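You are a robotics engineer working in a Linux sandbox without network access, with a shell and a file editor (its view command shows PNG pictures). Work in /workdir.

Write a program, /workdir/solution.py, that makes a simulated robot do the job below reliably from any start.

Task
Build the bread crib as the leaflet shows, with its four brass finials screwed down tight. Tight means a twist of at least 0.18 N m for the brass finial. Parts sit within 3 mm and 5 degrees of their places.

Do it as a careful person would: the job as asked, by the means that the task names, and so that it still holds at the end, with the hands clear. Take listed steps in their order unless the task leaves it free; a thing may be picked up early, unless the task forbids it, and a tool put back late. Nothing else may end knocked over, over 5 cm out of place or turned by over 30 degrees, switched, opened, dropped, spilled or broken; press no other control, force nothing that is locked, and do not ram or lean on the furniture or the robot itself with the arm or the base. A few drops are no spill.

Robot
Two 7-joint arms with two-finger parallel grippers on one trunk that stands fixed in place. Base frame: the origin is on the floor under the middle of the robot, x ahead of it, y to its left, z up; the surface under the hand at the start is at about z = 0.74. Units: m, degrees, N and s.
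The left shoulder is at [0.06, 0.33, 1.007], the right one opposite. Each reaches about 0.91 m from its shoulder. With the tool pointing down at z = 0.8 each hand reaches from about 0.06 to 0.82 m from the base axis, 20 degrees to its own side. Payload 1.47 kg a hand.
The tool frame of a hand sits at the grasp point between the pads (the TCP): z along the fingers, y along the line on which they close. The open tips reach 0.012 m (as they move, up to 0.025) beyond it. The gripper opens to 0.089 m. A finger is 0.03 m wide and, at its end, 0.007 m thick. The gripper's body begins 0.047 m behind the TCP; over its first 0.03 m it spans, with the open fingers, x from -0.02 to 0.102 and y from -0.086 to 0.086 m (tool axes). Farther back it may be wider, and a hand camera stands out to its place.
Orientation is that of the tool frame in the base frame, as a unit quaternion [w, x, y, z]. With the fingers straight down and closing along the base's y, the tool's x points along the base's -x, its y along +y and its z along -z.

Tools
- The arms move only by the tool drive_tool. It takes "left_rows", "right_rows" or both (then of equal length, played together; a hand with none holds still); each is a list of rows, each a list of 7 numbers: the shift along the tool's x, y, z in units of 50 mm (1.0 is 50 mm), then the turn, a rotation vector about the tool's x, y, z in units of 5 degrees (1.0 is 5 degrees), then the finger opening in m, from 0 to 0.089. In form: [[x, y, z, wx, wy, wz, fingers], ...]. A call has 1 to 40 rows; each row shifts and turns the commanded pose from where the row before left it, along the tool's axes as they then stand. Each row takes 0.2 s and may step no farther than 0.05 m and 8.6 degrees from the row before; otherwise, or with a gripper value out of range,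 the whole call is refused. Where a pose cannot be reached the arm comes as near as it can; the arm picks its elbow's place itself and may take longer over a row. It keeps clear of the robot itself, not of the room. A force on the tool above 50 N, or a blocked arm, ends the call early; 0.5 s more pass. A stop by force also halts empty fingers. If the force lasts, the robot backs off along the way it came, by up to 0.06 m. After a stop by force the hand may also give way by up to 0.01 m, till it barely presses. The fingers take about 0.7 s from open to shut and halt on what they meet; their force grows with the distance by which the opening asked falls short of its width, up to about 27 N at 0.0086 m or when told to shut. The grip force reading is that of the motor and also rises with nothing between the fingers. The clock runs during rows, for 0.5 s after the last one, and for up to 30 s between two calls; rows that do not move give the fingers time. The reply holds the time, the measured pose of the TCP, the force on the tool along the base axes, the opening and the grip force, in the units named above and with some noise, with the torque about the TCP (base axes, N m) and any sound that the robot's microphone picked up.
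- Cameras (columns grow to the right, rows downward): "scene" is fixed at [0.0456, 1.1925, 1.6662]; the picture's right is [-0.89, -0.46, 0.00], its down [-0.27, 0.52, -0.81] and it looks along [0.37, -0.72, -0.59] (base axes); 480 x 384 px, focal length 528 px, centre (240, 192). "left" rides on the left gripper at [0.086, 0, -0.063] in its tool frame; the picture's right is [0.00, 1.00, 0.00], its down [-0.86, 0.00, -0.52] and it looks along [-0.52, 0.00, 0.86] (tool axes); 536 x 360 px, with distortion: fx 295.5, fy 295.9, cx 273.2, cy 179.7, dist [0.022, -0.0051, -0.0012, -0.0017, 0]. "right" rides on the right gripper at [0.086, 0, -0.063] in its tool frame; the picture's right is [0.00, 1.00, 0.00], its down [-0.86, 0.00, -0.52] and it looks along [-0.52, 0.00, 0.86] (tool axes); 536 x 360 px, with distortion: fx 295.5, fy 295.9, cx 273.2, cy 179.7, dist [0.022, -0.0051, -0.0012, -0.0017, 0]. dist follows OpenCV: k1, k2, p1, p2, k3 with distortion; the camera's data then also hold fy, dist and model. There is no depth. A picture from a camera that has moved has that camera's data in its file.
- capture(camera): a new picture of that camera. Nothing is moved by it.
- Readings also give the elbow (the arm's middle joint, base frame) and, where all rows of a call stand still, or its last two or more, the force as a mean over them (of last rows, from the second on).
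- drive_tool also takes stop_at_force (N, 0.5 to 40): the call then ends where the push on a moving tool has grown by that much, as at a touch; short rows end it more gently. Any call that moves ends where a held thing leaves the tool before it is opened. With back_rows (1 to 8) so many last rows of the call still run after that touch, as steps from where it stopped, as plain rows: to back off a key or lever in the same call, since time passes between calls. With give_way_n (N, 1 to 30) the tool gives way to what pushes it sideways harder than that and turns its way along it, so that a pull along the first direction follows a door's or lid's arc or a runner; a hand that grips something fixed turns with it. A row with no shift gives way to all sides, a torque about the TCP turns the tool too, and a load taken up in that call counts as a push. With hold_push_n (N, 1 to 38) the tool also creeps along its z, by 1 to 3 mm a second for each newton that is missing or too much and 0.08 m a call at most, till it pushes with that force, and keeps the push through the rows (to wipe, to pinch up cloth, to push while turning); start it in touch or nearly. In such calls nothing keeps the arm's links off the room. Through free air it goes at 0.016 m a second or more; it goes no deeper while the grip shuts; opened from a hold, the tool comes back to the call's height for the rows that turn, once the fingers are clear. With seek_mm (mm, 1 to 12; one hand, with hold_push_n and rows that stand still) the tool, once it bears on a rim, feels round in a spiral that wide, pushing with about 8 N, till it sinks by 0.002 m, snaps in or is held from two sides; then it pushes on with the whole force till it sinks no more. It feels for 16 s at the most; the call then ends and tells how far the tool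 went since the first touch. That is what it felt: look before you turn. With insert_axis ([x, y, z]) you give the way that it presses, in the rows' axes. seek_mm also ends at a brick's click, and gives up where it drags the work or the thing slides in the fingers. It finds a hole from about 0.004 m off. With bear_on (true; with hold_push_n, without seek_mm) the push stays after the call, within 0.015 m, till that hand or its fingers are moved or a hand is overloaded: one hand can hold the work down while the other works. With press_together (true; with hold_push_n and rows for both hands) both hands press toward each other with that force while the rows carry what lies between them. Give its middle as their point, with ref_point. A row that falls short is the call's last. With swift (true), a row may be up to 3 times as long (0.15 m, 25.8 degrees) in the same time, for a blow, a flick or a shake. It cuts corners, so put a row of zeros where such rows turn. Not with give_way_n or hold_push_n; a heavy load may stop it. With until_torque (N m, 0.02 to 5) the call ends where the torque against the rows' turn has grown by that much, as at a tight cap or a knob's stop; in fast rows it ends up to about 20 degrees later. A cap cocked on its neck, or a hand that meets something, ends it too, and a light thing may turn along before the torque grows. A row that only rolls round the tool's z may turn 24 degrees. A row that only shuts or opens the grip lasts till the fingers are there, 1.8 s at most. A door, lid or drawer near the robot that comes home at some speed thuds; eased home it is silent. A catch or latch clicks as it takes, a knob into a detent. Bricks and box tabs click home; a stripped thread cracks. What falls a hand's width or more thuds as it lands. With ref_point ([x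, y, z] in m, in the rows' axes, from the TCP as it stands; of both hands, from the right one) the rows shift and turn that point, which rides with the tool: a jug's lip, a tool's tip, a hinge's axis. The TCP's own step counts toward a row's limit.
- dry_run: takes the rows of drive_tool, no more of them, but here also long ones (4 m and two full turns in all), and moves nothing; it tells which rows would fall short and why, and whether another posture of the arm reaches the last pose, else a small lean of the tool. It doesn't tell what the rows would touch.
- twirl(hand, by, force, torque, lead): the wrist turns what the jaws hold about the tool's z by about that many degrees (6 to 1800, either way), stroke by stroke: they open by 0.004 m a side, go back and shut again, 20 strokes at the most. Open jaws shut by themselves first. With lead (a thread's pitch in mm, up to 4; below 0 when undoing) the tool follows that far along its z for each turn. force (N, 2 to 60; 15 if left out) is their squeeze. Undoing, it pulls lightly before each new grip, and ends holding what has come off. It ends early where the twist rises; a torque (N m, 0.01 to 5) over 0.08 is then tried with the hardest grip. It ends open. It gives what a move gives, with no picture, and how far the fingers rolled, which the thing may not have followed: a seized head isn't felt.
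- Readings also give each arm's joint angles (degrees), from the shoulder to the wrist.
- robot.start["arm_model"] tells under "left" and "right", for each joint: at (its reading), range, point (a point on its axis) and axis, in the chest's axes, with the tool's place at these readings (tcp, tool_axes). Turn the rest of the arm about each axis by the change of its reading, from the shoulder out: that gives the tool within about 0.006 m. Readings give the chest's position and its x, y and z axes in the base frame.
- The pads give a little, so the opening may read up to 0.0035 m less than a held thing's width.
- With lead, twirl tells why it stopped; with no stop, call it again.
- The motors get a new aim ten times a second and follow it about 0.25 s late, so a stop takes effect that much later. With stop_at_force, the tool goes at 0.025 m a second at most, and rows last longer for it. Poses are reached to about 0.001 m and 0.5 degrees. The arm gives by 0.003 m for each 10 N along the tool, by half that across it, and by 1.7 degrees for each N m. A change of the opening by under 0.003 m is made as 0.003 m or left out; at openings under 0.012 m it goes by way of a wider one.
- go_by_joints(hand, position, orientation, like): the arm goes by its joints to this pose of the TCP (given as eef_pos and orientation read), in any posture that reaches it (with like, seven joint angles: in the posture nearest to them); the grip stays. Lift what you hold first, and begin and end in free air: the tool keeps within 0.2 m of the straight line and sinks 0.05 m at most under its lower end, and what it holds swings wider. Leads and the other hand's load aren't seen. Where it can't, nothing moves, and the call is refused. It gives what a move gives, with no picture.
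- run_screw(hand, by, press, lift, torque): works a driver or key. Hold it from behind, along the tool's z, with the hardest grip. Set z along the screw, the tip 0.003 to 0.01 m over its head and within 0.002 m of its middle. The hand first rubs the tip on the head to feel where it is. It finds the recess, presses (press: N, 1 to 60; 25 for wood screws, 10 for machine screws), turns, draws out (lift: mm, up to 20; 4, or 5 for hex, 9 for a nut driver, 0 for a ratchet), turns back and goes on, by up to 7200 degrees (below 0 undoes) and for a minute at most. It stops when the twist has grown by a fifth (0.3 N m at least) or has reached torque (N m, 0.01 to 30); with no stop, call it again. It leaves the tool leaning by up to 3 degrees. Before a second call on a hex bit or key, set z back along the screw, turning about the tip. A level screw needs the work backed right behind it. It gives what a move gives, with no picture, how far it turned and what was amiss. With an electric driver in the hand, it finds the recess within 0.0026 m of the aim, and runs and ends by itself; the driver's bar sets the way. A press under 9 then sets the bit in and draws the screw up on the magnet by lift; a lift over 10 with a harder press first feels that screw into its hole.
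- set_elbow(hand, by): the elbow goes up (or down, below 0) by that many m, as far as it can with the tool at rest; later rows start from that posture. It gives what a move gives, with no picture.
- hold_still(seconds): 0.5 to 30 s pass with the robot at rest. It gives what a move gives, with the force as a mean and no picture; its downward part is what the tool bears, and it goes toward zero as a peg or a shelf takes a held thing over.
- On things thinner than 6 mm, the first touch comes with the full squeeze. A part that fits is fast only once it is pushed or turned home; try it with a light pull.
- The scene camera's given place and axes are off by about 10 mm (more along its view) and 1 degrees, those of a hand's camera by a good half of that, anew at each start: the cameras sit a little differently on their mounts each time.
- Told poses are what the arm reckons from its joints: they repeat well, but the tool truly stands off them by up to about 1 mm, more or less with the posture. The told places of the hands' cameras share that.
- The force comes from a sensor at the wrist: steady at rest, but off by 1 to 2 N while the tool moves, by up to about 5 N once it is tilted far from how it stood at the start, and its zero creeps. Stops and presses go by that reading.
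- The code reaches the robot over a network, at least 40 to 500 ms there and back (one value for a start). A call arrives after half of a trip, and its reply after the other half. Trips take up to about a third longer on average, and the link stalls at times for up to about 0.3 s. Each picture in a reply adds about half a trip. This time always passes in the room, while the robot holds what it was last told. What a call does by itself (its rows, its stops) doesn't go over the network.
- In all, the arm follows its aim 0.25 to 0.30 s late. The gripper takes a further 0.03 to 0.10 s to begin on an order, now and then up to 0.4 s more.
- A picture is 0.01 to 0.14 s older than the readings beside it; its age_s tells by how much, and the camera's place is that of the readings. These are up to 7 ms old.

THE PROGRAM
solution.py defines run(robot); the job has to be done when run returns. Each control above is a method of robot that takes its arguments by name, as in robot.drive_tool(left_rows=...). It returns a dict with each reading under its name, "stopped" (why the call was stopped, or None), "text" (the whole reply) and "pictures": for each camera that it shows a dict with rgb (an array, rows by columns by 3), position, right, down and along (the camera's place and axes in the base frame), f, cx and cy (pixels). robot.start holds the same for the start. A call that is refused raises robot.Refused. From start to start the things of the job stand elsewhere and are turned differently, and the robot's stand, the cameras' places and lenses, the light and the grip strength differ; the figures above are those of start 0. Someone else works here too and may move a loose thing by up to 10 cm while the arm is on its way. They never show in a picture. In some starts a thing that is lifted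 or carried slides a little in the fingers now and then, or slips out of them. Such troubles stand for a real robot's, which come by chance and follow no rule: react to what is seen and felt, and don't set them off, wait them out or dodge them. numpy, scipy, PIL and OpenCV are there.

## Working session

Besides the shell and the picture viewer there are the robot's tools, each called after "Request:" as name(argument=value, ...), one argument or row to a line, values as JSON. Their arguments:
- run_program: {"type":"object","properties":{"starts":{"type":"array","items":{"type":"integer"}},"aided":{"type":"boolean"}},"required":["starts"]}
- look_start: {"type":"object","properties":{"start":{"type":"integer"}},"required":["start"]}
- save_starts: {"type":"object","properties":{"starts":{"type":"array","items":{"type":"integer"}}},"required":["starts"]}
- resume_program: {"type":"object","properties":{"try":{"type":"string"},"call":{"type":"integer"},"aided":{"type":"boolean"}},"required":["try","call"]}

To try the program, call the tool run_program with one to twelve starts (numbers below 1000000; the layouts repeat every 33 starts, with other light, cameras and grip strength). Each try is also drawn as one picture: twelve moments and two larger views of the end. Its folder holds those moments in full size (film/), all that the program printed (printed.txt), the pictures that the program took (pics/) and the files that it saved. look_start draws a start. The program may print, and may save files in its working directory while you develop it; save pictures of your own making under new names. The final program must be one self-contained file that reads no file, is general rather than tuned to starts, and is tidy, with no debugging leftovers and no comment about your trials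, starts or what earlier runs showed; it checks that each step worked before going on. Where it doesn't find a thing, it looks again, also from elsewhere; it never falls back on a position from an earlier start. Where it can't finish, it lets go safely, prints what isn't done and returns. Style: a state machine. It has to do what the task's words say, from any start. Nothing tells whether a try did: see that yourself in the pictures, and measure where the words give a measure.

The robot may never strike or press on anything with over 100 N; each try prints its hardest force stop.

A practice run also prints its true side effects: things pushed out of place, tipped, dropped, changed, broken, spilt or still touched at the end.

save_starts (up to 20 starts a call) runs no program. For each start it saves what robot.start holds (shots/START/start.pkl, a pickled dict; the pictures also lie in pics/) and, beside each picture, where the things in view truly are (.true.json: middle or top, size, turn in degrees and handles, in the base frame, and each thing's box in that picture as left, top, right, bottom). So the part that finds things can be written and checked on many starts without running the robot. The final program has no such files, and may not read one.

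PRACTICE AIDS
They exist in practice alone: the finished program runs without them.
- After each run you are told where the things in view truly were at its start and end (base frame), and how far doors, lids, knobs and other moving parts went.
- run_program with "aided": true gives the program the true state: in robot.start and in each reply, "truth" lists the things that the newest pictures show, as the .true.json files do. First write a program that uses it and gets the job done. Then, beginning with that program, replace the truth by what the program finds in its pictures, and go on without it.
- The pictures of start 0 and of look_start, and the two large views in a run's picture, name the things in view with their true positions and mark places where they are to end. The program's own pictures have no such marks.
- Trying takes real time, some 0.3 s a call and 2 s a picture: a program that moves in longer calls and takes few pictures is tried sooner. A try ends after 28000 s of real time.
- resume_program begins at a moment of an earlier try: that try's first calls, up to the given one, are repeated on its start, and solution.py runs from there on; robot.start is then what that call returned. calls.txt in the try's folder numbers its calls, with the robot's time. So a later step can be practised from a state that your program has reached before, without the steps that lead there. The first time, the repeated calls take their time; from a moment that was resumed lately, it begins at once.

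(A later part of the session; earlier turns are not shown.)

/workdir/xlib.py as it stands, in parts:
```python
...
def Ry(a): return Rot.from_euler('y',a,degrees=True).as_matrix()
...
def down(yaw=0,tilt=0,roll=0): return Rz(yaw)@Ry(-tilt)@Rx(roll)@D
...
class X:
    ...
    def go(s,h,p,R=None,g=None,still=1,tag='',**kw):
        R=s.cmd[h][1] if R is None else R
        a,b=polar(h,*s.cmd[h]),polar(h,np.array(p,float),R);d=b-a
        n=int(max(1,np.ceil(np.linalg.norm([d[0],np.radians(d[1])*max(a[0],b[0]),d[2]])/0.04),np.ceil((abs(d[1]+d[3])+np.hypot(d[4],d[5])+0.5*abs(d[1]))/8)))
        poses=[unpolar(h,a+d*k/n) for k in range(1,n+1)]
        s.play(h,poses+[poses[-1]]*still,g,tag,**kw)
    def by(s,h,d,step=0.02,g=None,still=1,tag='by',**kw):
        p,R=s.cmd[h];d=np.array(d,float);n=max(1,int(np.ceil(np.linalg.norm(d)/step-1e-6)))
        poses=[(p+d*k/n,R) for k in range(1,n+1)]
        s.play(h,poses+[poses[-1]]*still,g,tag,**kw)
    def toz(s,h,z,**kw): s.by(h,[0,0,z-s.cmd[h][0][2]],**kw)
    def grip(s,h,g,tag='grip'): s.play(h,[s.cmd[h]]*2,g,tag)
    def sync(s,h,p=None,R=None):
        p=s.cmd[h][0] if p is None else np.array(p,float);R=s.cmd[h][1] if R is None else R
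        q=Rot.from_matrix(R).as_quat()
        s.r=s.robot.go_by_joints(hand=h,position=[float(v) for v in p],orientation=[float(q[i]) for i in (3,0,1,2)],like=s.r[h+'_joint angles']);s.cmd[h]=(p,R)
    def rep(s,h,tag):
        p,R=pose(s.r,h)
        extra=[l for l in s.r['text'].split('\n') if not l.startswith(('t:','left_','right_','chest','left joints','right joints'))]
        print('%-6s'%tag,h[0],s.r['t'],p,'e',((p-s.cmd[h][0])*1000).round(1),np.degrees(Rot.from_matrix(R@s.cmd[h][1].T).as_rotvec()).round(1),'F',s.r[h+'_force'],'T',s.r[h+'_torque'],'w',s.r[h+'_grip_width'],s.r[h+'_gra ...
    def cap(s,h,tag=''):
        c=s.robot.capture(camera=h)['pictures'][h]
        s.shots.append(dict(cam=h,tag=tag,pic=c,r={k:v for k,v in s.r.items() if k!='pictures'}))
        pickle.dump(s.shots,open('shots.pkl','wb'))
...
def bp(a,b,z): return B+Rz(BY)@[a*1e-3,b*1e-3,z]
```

View /workdir/view/a.png

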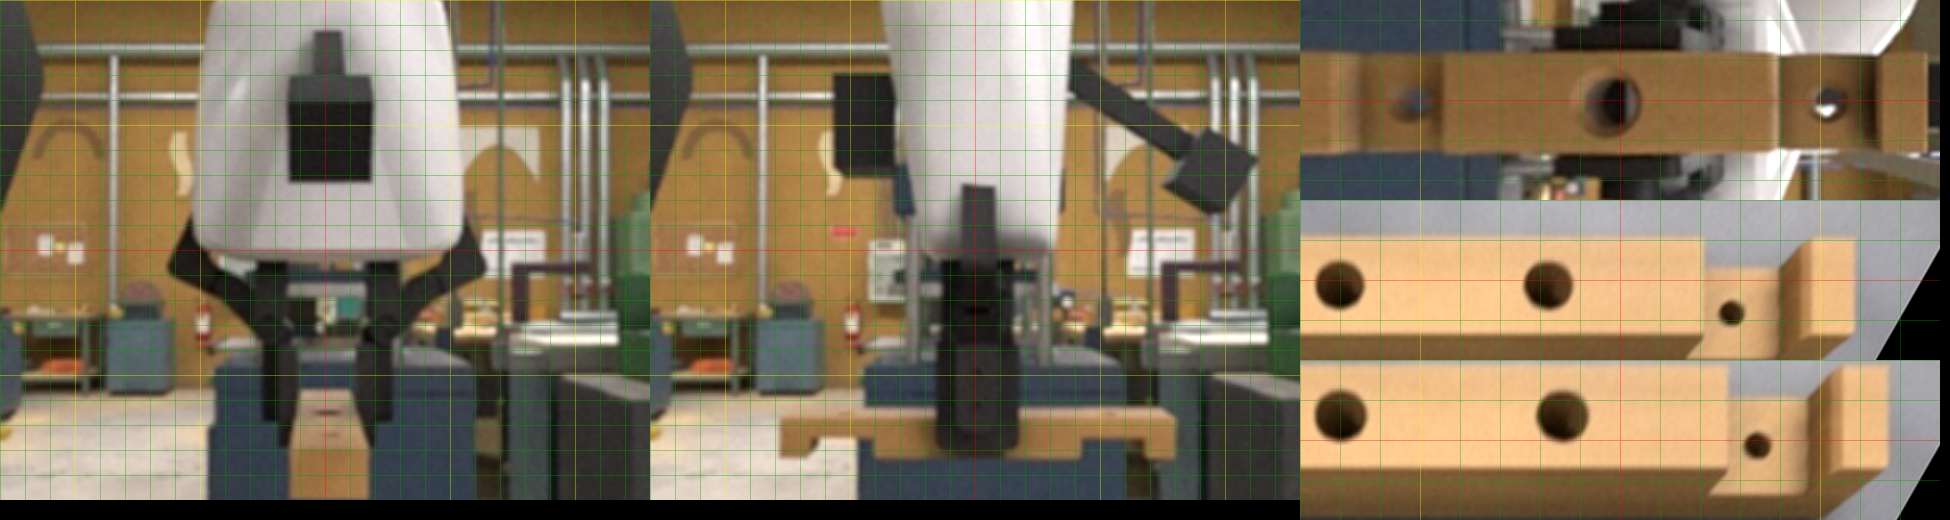

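```bash
cd /workdir; cat > e.py <<'E'
def run(robot):
    x=X(robot)
    x.go('right',[0.3,-0.55,1.05],down(-90))
    x.go('left',[0.40,0.40,1.0],down(20),g=0.089);x.go('left',[0.49,0.42,0.90],down(20,45),still=3);x.cap('left','spindles')
    x.go('left',[0.40,0.40,1.0],down(20));x.go('left',[0.3,0.6,1.05],down(90))
    h='right'
    x.go(h,[0.45,-0.3,1.0],down(-10));x.go(h,[0.49,-0.32,0.83],down(-10,45),still=3);x.cap(h,'side')
    x.go(h,[0.45,-0.3,1.0],down(-10))
    x.go(h,[0.494,-0.088,1.0],down(-90),g=0.045);x.toz(h,0.82);x.sync(h);x.cap(h,'pre');x.toz(h,0.772);x.grip(h,0);x.cap(h,'gripped');x.toz(h,1.0);x.cap(h,'held')
    x.go(h,[0.5,-0.12,1.1],down(-90,0)@Ry(70),tag='show')
    x.go('left',[0.45,0.3,1.1],down(90));x.go('left',[0.5,0.03,1.10],down(-90));x.go('left',[0.5,-0.03,1.13],down(-90,50),tag='l');x.cap('left','under')
    x.go('left',[0.5,0.03,1.10],down(-90,50));x.go(h,[0.5,-0.12,1.1],down(-90));x.go(h,[0.5,-0.07,1.10],down(-90));x.cap('left','fin')
    x.go('left',[0.45,0.3,1.1],down(-90));x.go('left',[0.3,0.6,1.05],down(90))
    x.go(h,bp(-104,-52,1.0),down(-120));x.toz(h,0.92);x.sync(h);x.cap(h,'over')
    x.by(h,[0,0,-0.025],step=0.001,stop_at_force=4);x.cap(h,'on')
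    for k in range(3):
        t=time.time();x.r=robot.twirl(hand=h,by=720,lead=1.0,force=15,torque=0.25);x.rep(h,'twirl');print(time.time()-t,x.r['right_joint angles'],[k for k in x.r if not k.startswith(('left','right','chest'))]);x.cap(h,'tw')
E
cat xlib.py e.py > solution.py
```

```text
(no output)
```

Request:
run_program(
  starts=[0],
)

```text
start 0: the program ran to its end; ended at 229 s after 42 calls; force stops 0; side effects: none; picture: runs/009_start0/film.png
truly, at the start (base frame, m): crib base middle [0.442, 0.164, 0.807], turned -179.0 degrees; ash spindle middle [0.564, 0.499, 0.804], turned -90.0 degrees; ash spindle middle [0.564, 0.453, 0.804], turned -90.0 degrees; ash spindle middle [0.564, 0.407, 0.804], turned -90.0 degrees; ash spindle middle [0.564, 0.361, 0.804], turned -90.0 degrees; ash spindle middle [0.616, 0.499, 0.804], turned -90.0 degrees; ash spindle middle [0.616, 0.453, 0.804], turned -90.0 degrees; ash spindle middle [0.616, 0.407, 0.804], turned -90.0 degrees; ash spindle middle [0.616, 0.361, 0.804], turned -90.0 degrees; turned post middle [0.587, -0.206, 0.782], turned -158.0 degrees; turned post middle [0.632, -0.002, 0.782], turned 61.0 degrees; turned post middle [0.549, -0.358, 0.782], turned -52.0 degrees; turned post middle [0.622, 0.143, 0.782], turned 107.0 degrees; long rail middle [0.753, 0.54, 0.748], turned 109.0 degrees; short rail middle [0.783, 0.153, 0.748], turned 86.0 degrees; long rail middle [0.709, 0.187, 0.748], turned -85.0 degrees
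truly, at the end (base frame, m): crib base middle [0.443, 0.163, 0.807], turned -179.0 degrees; ash spindle middle [0.564, 0.499, 0.804], turned -90.0 degrees; ash spindle middle [0.564, 0.453, 0.804], turned -90.0 degrees; ash spindle middle [0.564, 0.407, 0.804], turned -90.0 degrees; ash spindle middle [0.564, 0.361, 0.804], turned -90.0 degrees; ash spindle middle [0.616, 0.499, 0.804], turned -90.0 degrees; ash spindle middle [0.616, 0.453, 0.804], turned -90.0 degrees; ash spindle middle [0.616, 0.407, 0.804], turned -90.0 degrees; ash spindle middle [0.616, 0.361, 0.804], turned -90.0 degrees; turned post middle [0.587, -0.206, 0.782], turned -158.0 degrees; turned post middle [0.549, -0.358, 0.782], turned -52.0 degrees; turned post middle [0.622, 0.143, 0.782], turned 107.0 degrees; long rail middle [0.753, 0.54, 0.748], turned 109.0 degrees; short rail middle [0.783, 0.153, 0.748], turned 86.0 degrees; long rail middle [0.709, 0.187, 0.748], turned -85.0 degrees; short rail middle [0.721, -0.179, 0.748], turned 67.0 degrees
by     r 30.8 [ 0.4936 -0.0889  0.8209] e [-0.4 -0.9  0.9] [-0.2 -0.  -0. ] F [0.3, -0.5, 0.1] T [0.07, 0.04, 0.01] w 0.0449 0.2 
by     r 33.6 [ 0.4935 -0.0878  0.7721] e [-0.5  0.2  0.1] [-0.3 -0.  -0. ] F [0.3, -0.1, 0.2] T [0.02, 0.06, 0.01] w 0.0449 0.0 
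grip   r 35.2 [ 0.4937 -0.0877  0.7722] e [-0.3  0.3  0.2] [-0.3 -0.  -0. ] F [0.5, -0.2, 0.1] T [-0.01, 0.09, 0.01] w 0.0257 26.5 
by     r 38.8 [ 0.4938 -0.0881  1.0002] e [-0.2 -0.1  0.2] [-0.2 -0.  -0. ] F [0.3, -0.2, -1.0] T [0.04, 0.04, 0.01] w 0.0257 27.0 
show   r 41.9 [ 0.5001 -0.1207  1.1006] e [ 0.1 -0.7  0.6] [-0.   0.   0.1] F [-0.3, 0.6, 0.3] T [-0.19, -0.02, -0.03] w 0.0257 26.7 
l      l 53.1 [ 0.5002 -0.0293  1.1301] e [0.2 0.7 0.1] [-0.2 -0.2 -0. ] F [-2.4, 0.2, -0.3] T [-0.04, -0.23, 0.3] w 0.0887 0.0 
by     r 72.1 [0.3389 0.1102 0.9193] e [-0.5 -0.6 -0.7] [-0.3 -0.   0. ] F [0.2, -0.2, -0.9] T [0.04, 0.05, 0.01] w 0.0257 27.3 
by     r 78.0 [0.3394 0.1108 0.9039] e [0.  0.  8.9] [-0.3 -0.   0. ] F [-0.1, -0.2, -0.8] T [0.0, 0.03, 0.01] w 0.0257 27.0 ["stopped in row 19 (right hand): the force on the tool changed by as much as was asked; the commanded pose now lies on the row's line, as far along as the tool got"]
twirl  r 127.0 [0.3397 0.1099 0.9037] e [ 0.3 -0.9 -0.2] [-0.3 -0.3 -0.7] F [0.3, -0.3, -0.1] T [0.05, 0.05, 0.0] w 0.0388 0.1 ['fingers rolled: 720.0', 'strokes: 6']
46.154009103775024 [41.2, 14.2, 17.8, 110.6, -5.8, 56.3, 2.5] ['stopped', 'text', 't', 'fingers rolled', 'strokes', 'pictures']
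twirl  r 176.7 [0.3396 0.1104 0.9023] e [ 0.2 -0.4 -1.6] [-0.3 -0.6 -1. ] F [0.2, -0.4, -0.3] T [0.06, 0.04, 0.0] w 0.0388 0.1 ['fingers rolled: 720.0', 'strokes: 6']
49.043683767318726 [35.3, 14.9, 24.3, 110.7, -8.3, 56.2, 4.6] ['stopped', 'text', 't', 'fingers rolled', 'strokes', 'pictures']
twirl  r 228.5 [0.3395 0.1095 0.8994] e [ 0.1 -1.3 -4.5] [-0.4 -0.7 -0.8] F [0.4, -0.3, -0.6] T [0.05, 0.09, 0.01] w 0.0388 0.1 ['fingers rolled: 720.0', 'strokes: 6']
47.75605082511902 [34.1, 15.2, 25.7, 111.0, -9.1, 55.8, 5.0] ['stopped', 'text', 't', 'fingers rolled', 'strokes', 'pictures']
```

```bash
cd /workdir && ls && cat xlib.py && cat vis0.py && cat sh.py && cat mont.py && python3 sh.py runs/009_start0
```

```text
ba.py
e.py
he_left.npy
lay.py
mont.py
pics
runs
sh.py
shots
solution.py
start0
t.py
view
vis0.py
xlib.py
import numpy as np, time, os, sys, pickle
from scipy.spatial.transform import Rotation as Rot
np.set_printoptions(precision=4,suppress=True,linewidth=200)
def pose(r,h):
    q=r[h+'_orientation']
    return np.array(r[h+'_eef_pos']),Rot.from_quat([q[1],q[2],q[3],q[0]]).as_matrix()
D=np.diag([-1.,1,-1])
def Rz(a): return Rot.from_euler('z',a,degrees=True).as_matrix()
def Ry(a): return Rot.from_euler('y',a,degrees=True).as_matrix()
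def Rx(a): return Rot.from_euler('x',a,degrees=True).as_matrix()
def down(yaw=0,tilt=0,roll=0): return Rz(yaw)@Ry(-tilt)@Rx(roll)@D
SH={'left':np.array([0.06,0.33,0]),'right':np.array([0.06,-0.33,0])}
def polar(h,p,R):
    d=p-SH[h];az=np.degrees(np.arctan2(d[1],d[0]));L=Rz(-az)@R;z=L[:,2]
    ax=np.cross([0,0,-1],z);s=np.linalg.norm(ax);lean=ax/max(s,1e-9)*np.arctan2(s,-z[2])
    x=Rot.from_rotvec(-lean).apply(L[:,0])
    return np.array([np.hypot(d[0],d[1]),az,p[2],np.degrees(np.arctan2(x[1],x[0])),*np.degrees(lean[:2])])
def unpolar(h,c):
    return SH[h]+Rz(c[1])@[c[0],0,c[2]],Rz(c[1])@Rot.from_rotvec([c[4],c[5],0],degrees=True).as_matrix()@Rz(c[3])@np.diag([1.,-1,-1])
class X:
    def __init__(s,robot):
        s.robot=robot;s.r=robot.start;s.shots=[];s.g={h:(s.r[h+'_grip_width'] if s.r[h+'_grasp_force']<5 else 0.) for h in SH}
        s.cmd={h:pose(s.r,h) for h in SH};s.quiet=False
    def play(s,h,poses,g=None,tag='go',**kw):
        if g is not None: s.g[h]=g
        while poses:
            p0,R0=s.cmd[h];rows=[]
            for p,R in poses[:40]:
                rows.append([float(x) for x in list(R0.T@(p-p0)/0.05)+list(np.degrees(Rot.from_matrix(R0.T@R).as_rotvec())/5)+[s.g[h]]]);p0,R0=p,R
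            s.cmd[h]=(p0,R0);poses=poses[40:]
            s.r=s.robot.drive_tool(**{h+'_rows':rows},**kw)
            if tag and not poses or s.r['stopped']: s.rep(h,tag)
            if s.r['stopped'] or 'hold_push_n' in kw or 'give_way_n' in kw: s.cmd[h]=pose(s.r,h);return
    def go(s,h,p,R=None,g=None,still=1,tag='',**kw):
        R=s.cmd[h][1] if R is None else R
        a,b=polar(h,*s.cmd[h]),polar(h,np.array(p,float),R);d=b-a
        n=int(max(1,np.ceil(np.linalg.norm([d[0],np.radians(d[1])*max(a[0],b[0]),d[2]])/0.04),np.ceil((abs(d[1]+d[3])+np.hypot(d[4],d[5])+0.5*abs(d[1]))/8)))
        poses=[unpolar(h,a+d*k/n) for k in range(1,n+1)]
        s.play(h,poses+[poses[-1]]*still,g,tag,**kw)
    def by(s,h,d,step=0.02,g=None,still=1,tag='by',**kw):
        p,R=s.cmd[h];d=np.array(d,float);n=max(1,int(np.ceil(np.linalg.norm(d)/step-1e-6)))
        poses=[(p+d*k/n,R) for k in range(1,n+1)]
        s.play(h,poses+[poses[-1]]*still,g,tag,**kw)
    def toz(s,h,z,**kw): s.by(h,[0,0,z-s.cmd[h][0][2]],**kw)
    def grip(s,h,g,tag='grip'): s.play(h,[s.cmd[h]]*2,g,tag)
    def sync(s,h,p=None,R=None):
        p=s.cmd[h][0] if p is None else np.array(p,float);R=s.cmd[h][1] if R is None else R
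        q=Rot.from_matrix(R).as_quat()
        s.r=s.robot.go_by_joints(hand=h,position=[float(v) for v in p],orientation=[float(q[i]) for i in (3,0,1,2)],like=s.r[h+'_joint angles']);s.cmd[h]=(p,R)
    def rep(s,h,tag):
        p,R=pose(s.r,h)
        extra=[l for l in s.r['text'].split('\n') if not l.startswith(('t:','left_','right_','chest','left joints','right joints'))]
        print('%-6s'%tag,h[0],s.r['t'],p,'e',((p-s.cmd[h][0])*1000).round(1),np.degrees(Rot.from_matrix(R@s.cmd[h][1].T).as_rotvec()).round(1),'F',s.r[h+'_force'],'T',s.r[h+'_torque'],'w',s.r[h+'_grip_width'],s.r[h+'_grasp_force'],extra or '')
    def cap(s,h,tag=''):
        c=s.robot.capture(camera=h)['pictures'][h]
        s.shots.append(dict(cam=h,tag=tag,pic=c,r={k:v for k,v in s.r.items() if k!='pictures'}))
        pickle.dump(s.shots,open('shots.pkl','wb'))
B=np.array([0.4427,0.1641,0]);BY=0.72
def bp(a,b,z): return B+Rz(BY)@[a*1e-3,b*1e-3,z]
import numpy as np,cv2,pickle
from scipy.spatial.transform import Rotation as Rot
from scipy.optimize import least_squares
from scipy.ndimage import map_coordinates
np.set_printoptions(precision=3,suppress=True,linewidth=200)
def campose(pic,he=np.zeros(6)):
    R=np.array([pic['right'],pic['down'],pic['along']]).T
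    u,_,vt=np.linalg.svd(R);R=u@vt
    return np.array(pic['position'])+R@he[:3],R@Rot.from_rotvec(he[3:]).as_matrix()
def proj(pic,P,he=np.zeros(6)):
    p,R=campose(pic,he);X=(np.asarray(P)-p)@R
    x,y=X[...,0]/X[...,2],X[...,1]/X[...,2]
    k1,k2,p1,p2,k3=pic['dist'];r2=x*x+y*y;k=1+k1*r2+k2*r2*r2
    return np.stack([pic['f']*(x*k+2*p1*x*y+p2*(r2+2*x*x))+pic['cx'],pic['fy']*(y*k+p1*(r2+2*y*y)+2*p2*x*y)+pic['cy']],-1)
def rect(pic,he,o,ex,ey,w,h,s):
    a,b=np.meshgrid(np.arange(-w/2,w/2,s),np.arange(-h/2,h/2,s))
    uv=proj(pic,np.array(o)+a[...,None]*np.array(ex)+b[...,None]*np.array(ey),he).astype(np.float32)
    return cv2.remap(pic['rgb'],uv[...,0],uv[...,1],cv2.INTER_CUBIC)
import pickle,sys,cv2
from mont import mont
S=pickle.load(open(sys.argv[1]+'/shots.pkl','rb'))
if len(sys.argv)<3: print([(i,s['cam'][0],s['tag']) for i,s in enumerate(S)]);sys.exit()
ims=[]
for i in map(int,sys.argv[4:]):
    im=S[i]['pic']['rgb'][...,::-1].copy();cv2.putText(im,'%d %s'%(i,S[i]['tag']),(3,12),0,0.4,(0,255,255));ims.append(im)
mont(ims,'view/a.png',int(sys.argv[2]),float(sys.argv[3]))
import cv2,sys,numpy as np
def mont(files,out,cols=2,s=1.5,rot=False):
    ims=[]
    for f in files:
        im=cv2.imread(f) if isinstance(f,str) else f
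        if rot: im=im[::-1,::-1]
        im=cv2.resize(im,None,fx=s,fy=s,interpolation=cv2.INTER_CUBIC)
        if isinstance(f,str): cv2.putText(im,f.split('/')[-1],(4,14),0,0.5,(0,255,255),1)
        ims.append(im)
    h=max(i.shape[0] for i in ims);w=max(i.shape[1] for i in ims)
    ims=[cv2.copyMakeBorder(i,0,h-i.shape[0],0,w-i.shape[1],cv2.BORDER_CONSTANT) for i in ims]
    while len(ims)%cols: ims.append(np.zeros_like(ims[0]))
    cv2.imwrite(out,np.vstack([np.hstack(ims[i:i+cols]) for i in range(0,len(ims),cols)]))
if __name__=='__main__':
    mont(sys.argv[5:],'view/'+sys.argv[1]+'.png',int(sys.argv[2]),float(sys.argv[3]),sys.argv[4]=='1')
[(0, 'l', 'spindles'), (1, 'r', 'side'), (2, 'r', 'pre'), (3, 'r', 'gripped'), (4, 'r', 'held'), (5, 'l', 'under'), (6, 'l', 'fin'), (7, 'r', 'over'), (8, 'r', 'on'), (9, 'r', 'tw'), (10, 'r', 'tw'), (11, 'r', 'tw')]
```

```bash
cd /workdir && cat lay.py && cat ba.py && cat e.py && ls shots/0 shots/0/pics && cat shots/0/pics/*scene.true.json | head -80
```

```text
import json,pickle,glob
for i in range(33):
    try: s=pickle.load(open(f'shots/{i}/start.pkl','rb'))
    except: continue
    seen={}
    for c in ['scene','left','right']:
        for t in json.load(open(f'shots/{i}/pics/000_{c}.true.json'))['things']:
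            seen[(t['name'],tuple(t['centre']))]=t
    out={}
    for (n,c),t in seen.items(): out.setdefault(n,[]).append(t)
    b=out['crib base'][0]
    sp=out.get('ash spindle',[])
    print(i,'base',b['centre'],b['yaw'],b['size'],'sh',s['arm_model']['left']['point'][0],s['chest position'],'L',s['left_eef_pos'],'R',s['right_eef_pos'])
    print('    sp',len(sp),sp[0]['centre'],sp[-1]['centre'],sp[0]['yaw'],{n:[(t['centre'][0],t['centre'][1],t['yaw']) if 'rail' in n else tuple(t['centre'][:2]) for t in v] for n,v in out.items() if n not in('crib base','ash spindle')})
from vis0 import *
S=[s for s in pickle.load(open('runs/004_start0/shots.pkl','rb'))]
B=[s for s in S if s['tag'].startswith('base')]
H=np.array([[-52,-52],[0,-52],[52,-52],[104,0],[52,52],[0,52],[-52,52],[-104,0]])*1e-3
def world(x,P):
    c,s=np.cos(x[3]),np.sin(x[3]);P=np.atleast_2d(P)
    return np.c_[x[0]+c*P[:,0]-s*P[:,1],x[1]+s*P[:,0]+c*P[:,1],np.full(len(P),x[2])]
x=np.r_[0.442,0.164,0.76,np.radians(1),np.zeros(6),1,1,0.0065]
obs=[]
for s in B:
    pic=s['pic'];g=cv2.GaussianBlur(pic['rgb'][...,0].astype(np.float32),(0,0),2.5)
    uv=proj(pic,world(x,H));o=[]
    for u,v in uv:
        u,v=int(u),int(v);w=g[v-12:v+13,u-12:u+13]-cv2.medianBlur(pic['rgb'][...,0],21)[v-12:v+13,u-12:u+13];j,i=np.unravel_index(w.argmin(),w.shape);o.append((u-12+i,v-12+j))
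    obs.append(np.array(o,float))
r=least_squares(lambda y:np.concatenate([(proj(s['pic'],world(y,H),y[4:10])-o).ravel() for s,o in zip(B,obs)]),x[:10],loss='soft_l1')
x[:10]=r.x;print(x*1000,r.fun.std())
th=np.linspace(0,2*np.pi,24,endpoint=False)
C=np.c_[np.cos(th),np.sin(th)]
def pts(x): return world(x,((H*x[10:12])[:,None]+C*x[12]).reshape(-1,2))
for it in range(3):
    meas=[]
    for s in B:
        pic=s['pic'];g=pic['rgb'][...,0].astype(float)
        uv=proj(pic,pts(x),x[4:10]).reshape(8,24,2);t=np.roll(uv,-1,1)-np.roll(uv,1,1);n=np.stack([t[...,1],-t[...,0]],-1);n/=np.linalg.norm(n,axis=-1,keepdims=True)
        n*=np.sign(((uv-uv.mean(1,keepdims=True))*n).sum(-1))[...,None]
        uv=uv.reshape(-1,2);n=n.reshape(-1,2);d=np.arange(-3,3.01,0.25)
        q=uv[:,None]+n[:,None]*d[:,None];v=map_coordinates(g,[q[...,1],q[...,0]],order=3)
        gr=v[:,4:]-v[:,:-4];k=gr.argmax(1).clip(1,gr.shape[1]-2);i=np.arange(len(k));a,b,c=gr[i,k-1],gr[i,k],gr[i,k+1]
        off=d[2:-2][k]+0.25*(0.5*(a-c)/(a-2*b+c-1e-9)).clip(-1,1)
        meas.append((uv+n*off[:,None],n))
    f=lambda y:np.concatenate([((proj(s['pic'],pts(y),y[4:10])-m)*n).sum(1) for s,(m,n) in zip(B,meas)])
    r=least_squares(f,x,loss='soft_l1',f_scale=0.3,x_scale='jac');x=r.x;print(x*1000,r.fun.std())
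for s,(m,n) in zip(B,meas):
    r=least_squares(lambda y:((proj(s['pic'],pts(np.r_[y,x[4:]]),x[4:10])-m)*n).sum(1),x[:4],loss='soft_l1',f_scale=0.3,x_scale='jac')
    print(s['tag'],(r.x-x[:4])*1000,r.fun.std())
np.save('he_left.npy',x)
def run(robot):
    x=X(robot)
    x.go('right',[0.3,-0.55,1.05],down(-90))
    x.go('left',[0.40,0.40,1.0],down(20),g=0.089);x.go('left',[0.49,0.42,0.90],down(20,45),still=3);x.cap('left','spindles')
    x.go('left',[0.40,0.40,1.0],down(20));x.go('left',[0.3,0.6,1.05],down(90))
    h='right'
    x.go(h,[0.45,-0.3,1.0],down(-10));x.go(h,[0.49,-0.32,0.83],down(-10,45),still=3);x.cap(h,'side')
    x.go(h,[0.45,-0.3,1.0],down(-10))
    x.go(h,[0.494,-0.088,1.0],down(-90),g=0.045);x.toz(h,0.82);x.sync(h);x.cap(h,'pre');x.toz(h,0.772);x.grip(h,0);x.cap(h,'gripped');x.toz(h,1.0);x.cap(h,'held')
    x.go(h,[0.5,-0.12,1.1],down(-90,0)@Ry(70),tag='show')
    x.go('left',[0.45,0.3,1.1],down(90));x.go('left',[0.5,0.03,1.10],down(-90));x.go('left',[0.5,-0.03,1.13],down(-90,50),tag='l');x.cap('left','under')
    x.go('left',[0.5,0.03,1.10],down(-90,50));x.go(h,[0.5,-0.12,1.1],down(-90));x.go(h,[0.5,-0.07,1.10],down(-90));x.cap('left','fin')
    x.go('left',[0.45,0.3,1.1],down(-90));x.go('left',[0.3,0.6,1.05],down(90))
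    x.go(h,bp(-104,-52,1.0),down(-120));x.toz(h,0.92);x.sync(h);x.cap(h,'over')
    x.by(h,[0,0,-0.025],step=0.001,stop_at_force=4);x.cap(h,'on')
    for k in range(3):
        t=time.time();x.r=robot.twirl(hand=h,by=720,lead=1.0,force=15,torque=0.25);x.rep(h,'twirl');print(time.time()-t,x.r['right_joint angles'],[k for k in x.r if not k.startswith(('left','right','chest'))]);x.cap(h,'tw')
shots/0:
pics
start.pkl

shots/0/pics:
000_left.json
000_left.png
000_left.true.json
000_right.json
000_right.png
000_right.true.json
000_scene.json
000_scene.png
000_scene.true.json
{"time_s": 0.0, "things": [{"name": "crib base", "centre": [0.442, 0.164, 0.807], "size": [0.25, 0.146, 0.135], "yaw": -179.0, "tilt": 0, "foot_top_z": [0.74, 0.875], "box": [228, 161, 334, 251]}, {"name": "ash spindle", "centre": [0.564, 0.499, 0.804], "size": [0.012, 0.012, 0.118], "yaw": -90.0, "tilt": 0, "foot_top_z": [0.745, 0.863], "box": [170, 250, 179, 285]}, {"name": "ash spindle", "centre": [0.564, 0.453, 0.804], "size": [0.012, 0.012, 0.118], "yaw": -90.0, "tilt": 0, "foot_top_z": [0.745, 0.863], "box": [181, 238, 189, 272]}, {"name": "ash spindle", "centre": [0.564, 0.407, 0.804], "size": [0.012, 0.012, 0.118], "yaw": -90.0, "tilt": 0, "foot_top_z": [0.745, 0.863], "box": [191, 226, 199, 259]}, {"name": "ash spindle", "centre": [0.564, 0.361, 0.804], "size": [0.012, 0.012, 0.118], "yaw": -90.0, "tilt": 0, "foot_top_z": [0.745, 0.863], "box": [201, 215, 208, 248]}, {"name": "ash spindle", "centre": [0.616, 0.499, 0.804], "size": [0.012, 0.012, 0.118], "yaw": -90.0, "tilt": 0, "foot_top_z": [0.745, 0.863], "box": [150, 243, 160, 277]}, {"name": "ash spindle", "centre": [0.616, 0.453, 0.804], "size": [0.012, 0.012, 0.118], "yaw": -90.0, "tilt": 0, "foot_top_z": [0.745, 0.863], "box": [162, 231, 171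, 265]}, {"name": "ash spindle", "centre": [0.616, 0.407, 0.804], "size": [0.012, 0.012, 0.118], "yaw": -90.0, "tilt": 0, "foot_top_z": [0.745, 0.863], "box": [172, 220, 181, 253]}, {"name": "ash spindle", "centre": [0.616, 0.361, 0.804], "size": [0.012, 0.012, 0.118], "yaw": -90.0, "tilt": 0, "foot_top_z": [0.745, 0.863], "box": [183, 209, 190, 242]}, {"name": "turned post", "centre": [0.587, -0.206, 0.782], "size": [0.026, 0.026, 0.084], "yaw": -158.0, "tilt": 0, "foot_top_z": [0.74, 0.824]}, {"name": "turned post", "centre": [0.632, -0.002, 0.782], "size": [0.026, 0.026, 0.084], "yaw": 61.0, "tilt": 0, "foot_top_z": [0.74, 0.824], "box": [240, 147, 249, 175]}, {"name": "turned post", "centre": [0.549, -0.358, 0.782], "size": [0.026, 0.026, 0.084], "yaw": -52.0, "tilt": 0, "foot_top_z": [0.74, 0.824], "box": [307, 103, 316, 128]}, {"name": "turned post", "centre": [0.622, 0.143, 0.782], "size": [0.026, 0.026, 0.084], "yaw": 107.0, "tilt": 0, "foot_top_z": [0.74, 0.824], "box": [220, 173, 230, 202]}, {"name": "long rail", "centre": [0.753, 0.54, 0.748], "size": [0.256, 0.024, 0.016], "yaw": 109.0, "tilt": 0, "foot_top_z": [0.74, 0.756], "box": [76, 235, 123, 317]}, {"name": "short rail", "centre": [0.783, 0.153, 0.748], "size": [0.152, 0.024, 0.016], "yaw": 86.0, "tilt": 0, "foot_top_z": [0.74, 0.756], "box": [157, 169, 194, 202]}, {"name": "long rail", "centre": [0.709, 0.187, 0.748], "size": [0.256, 0.024, 0.016], "yaw": -85.0, "tilt": 0, "foot_top_z": [0.74, 0.756], "box": [167, 171, 214, 228]}]}
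```

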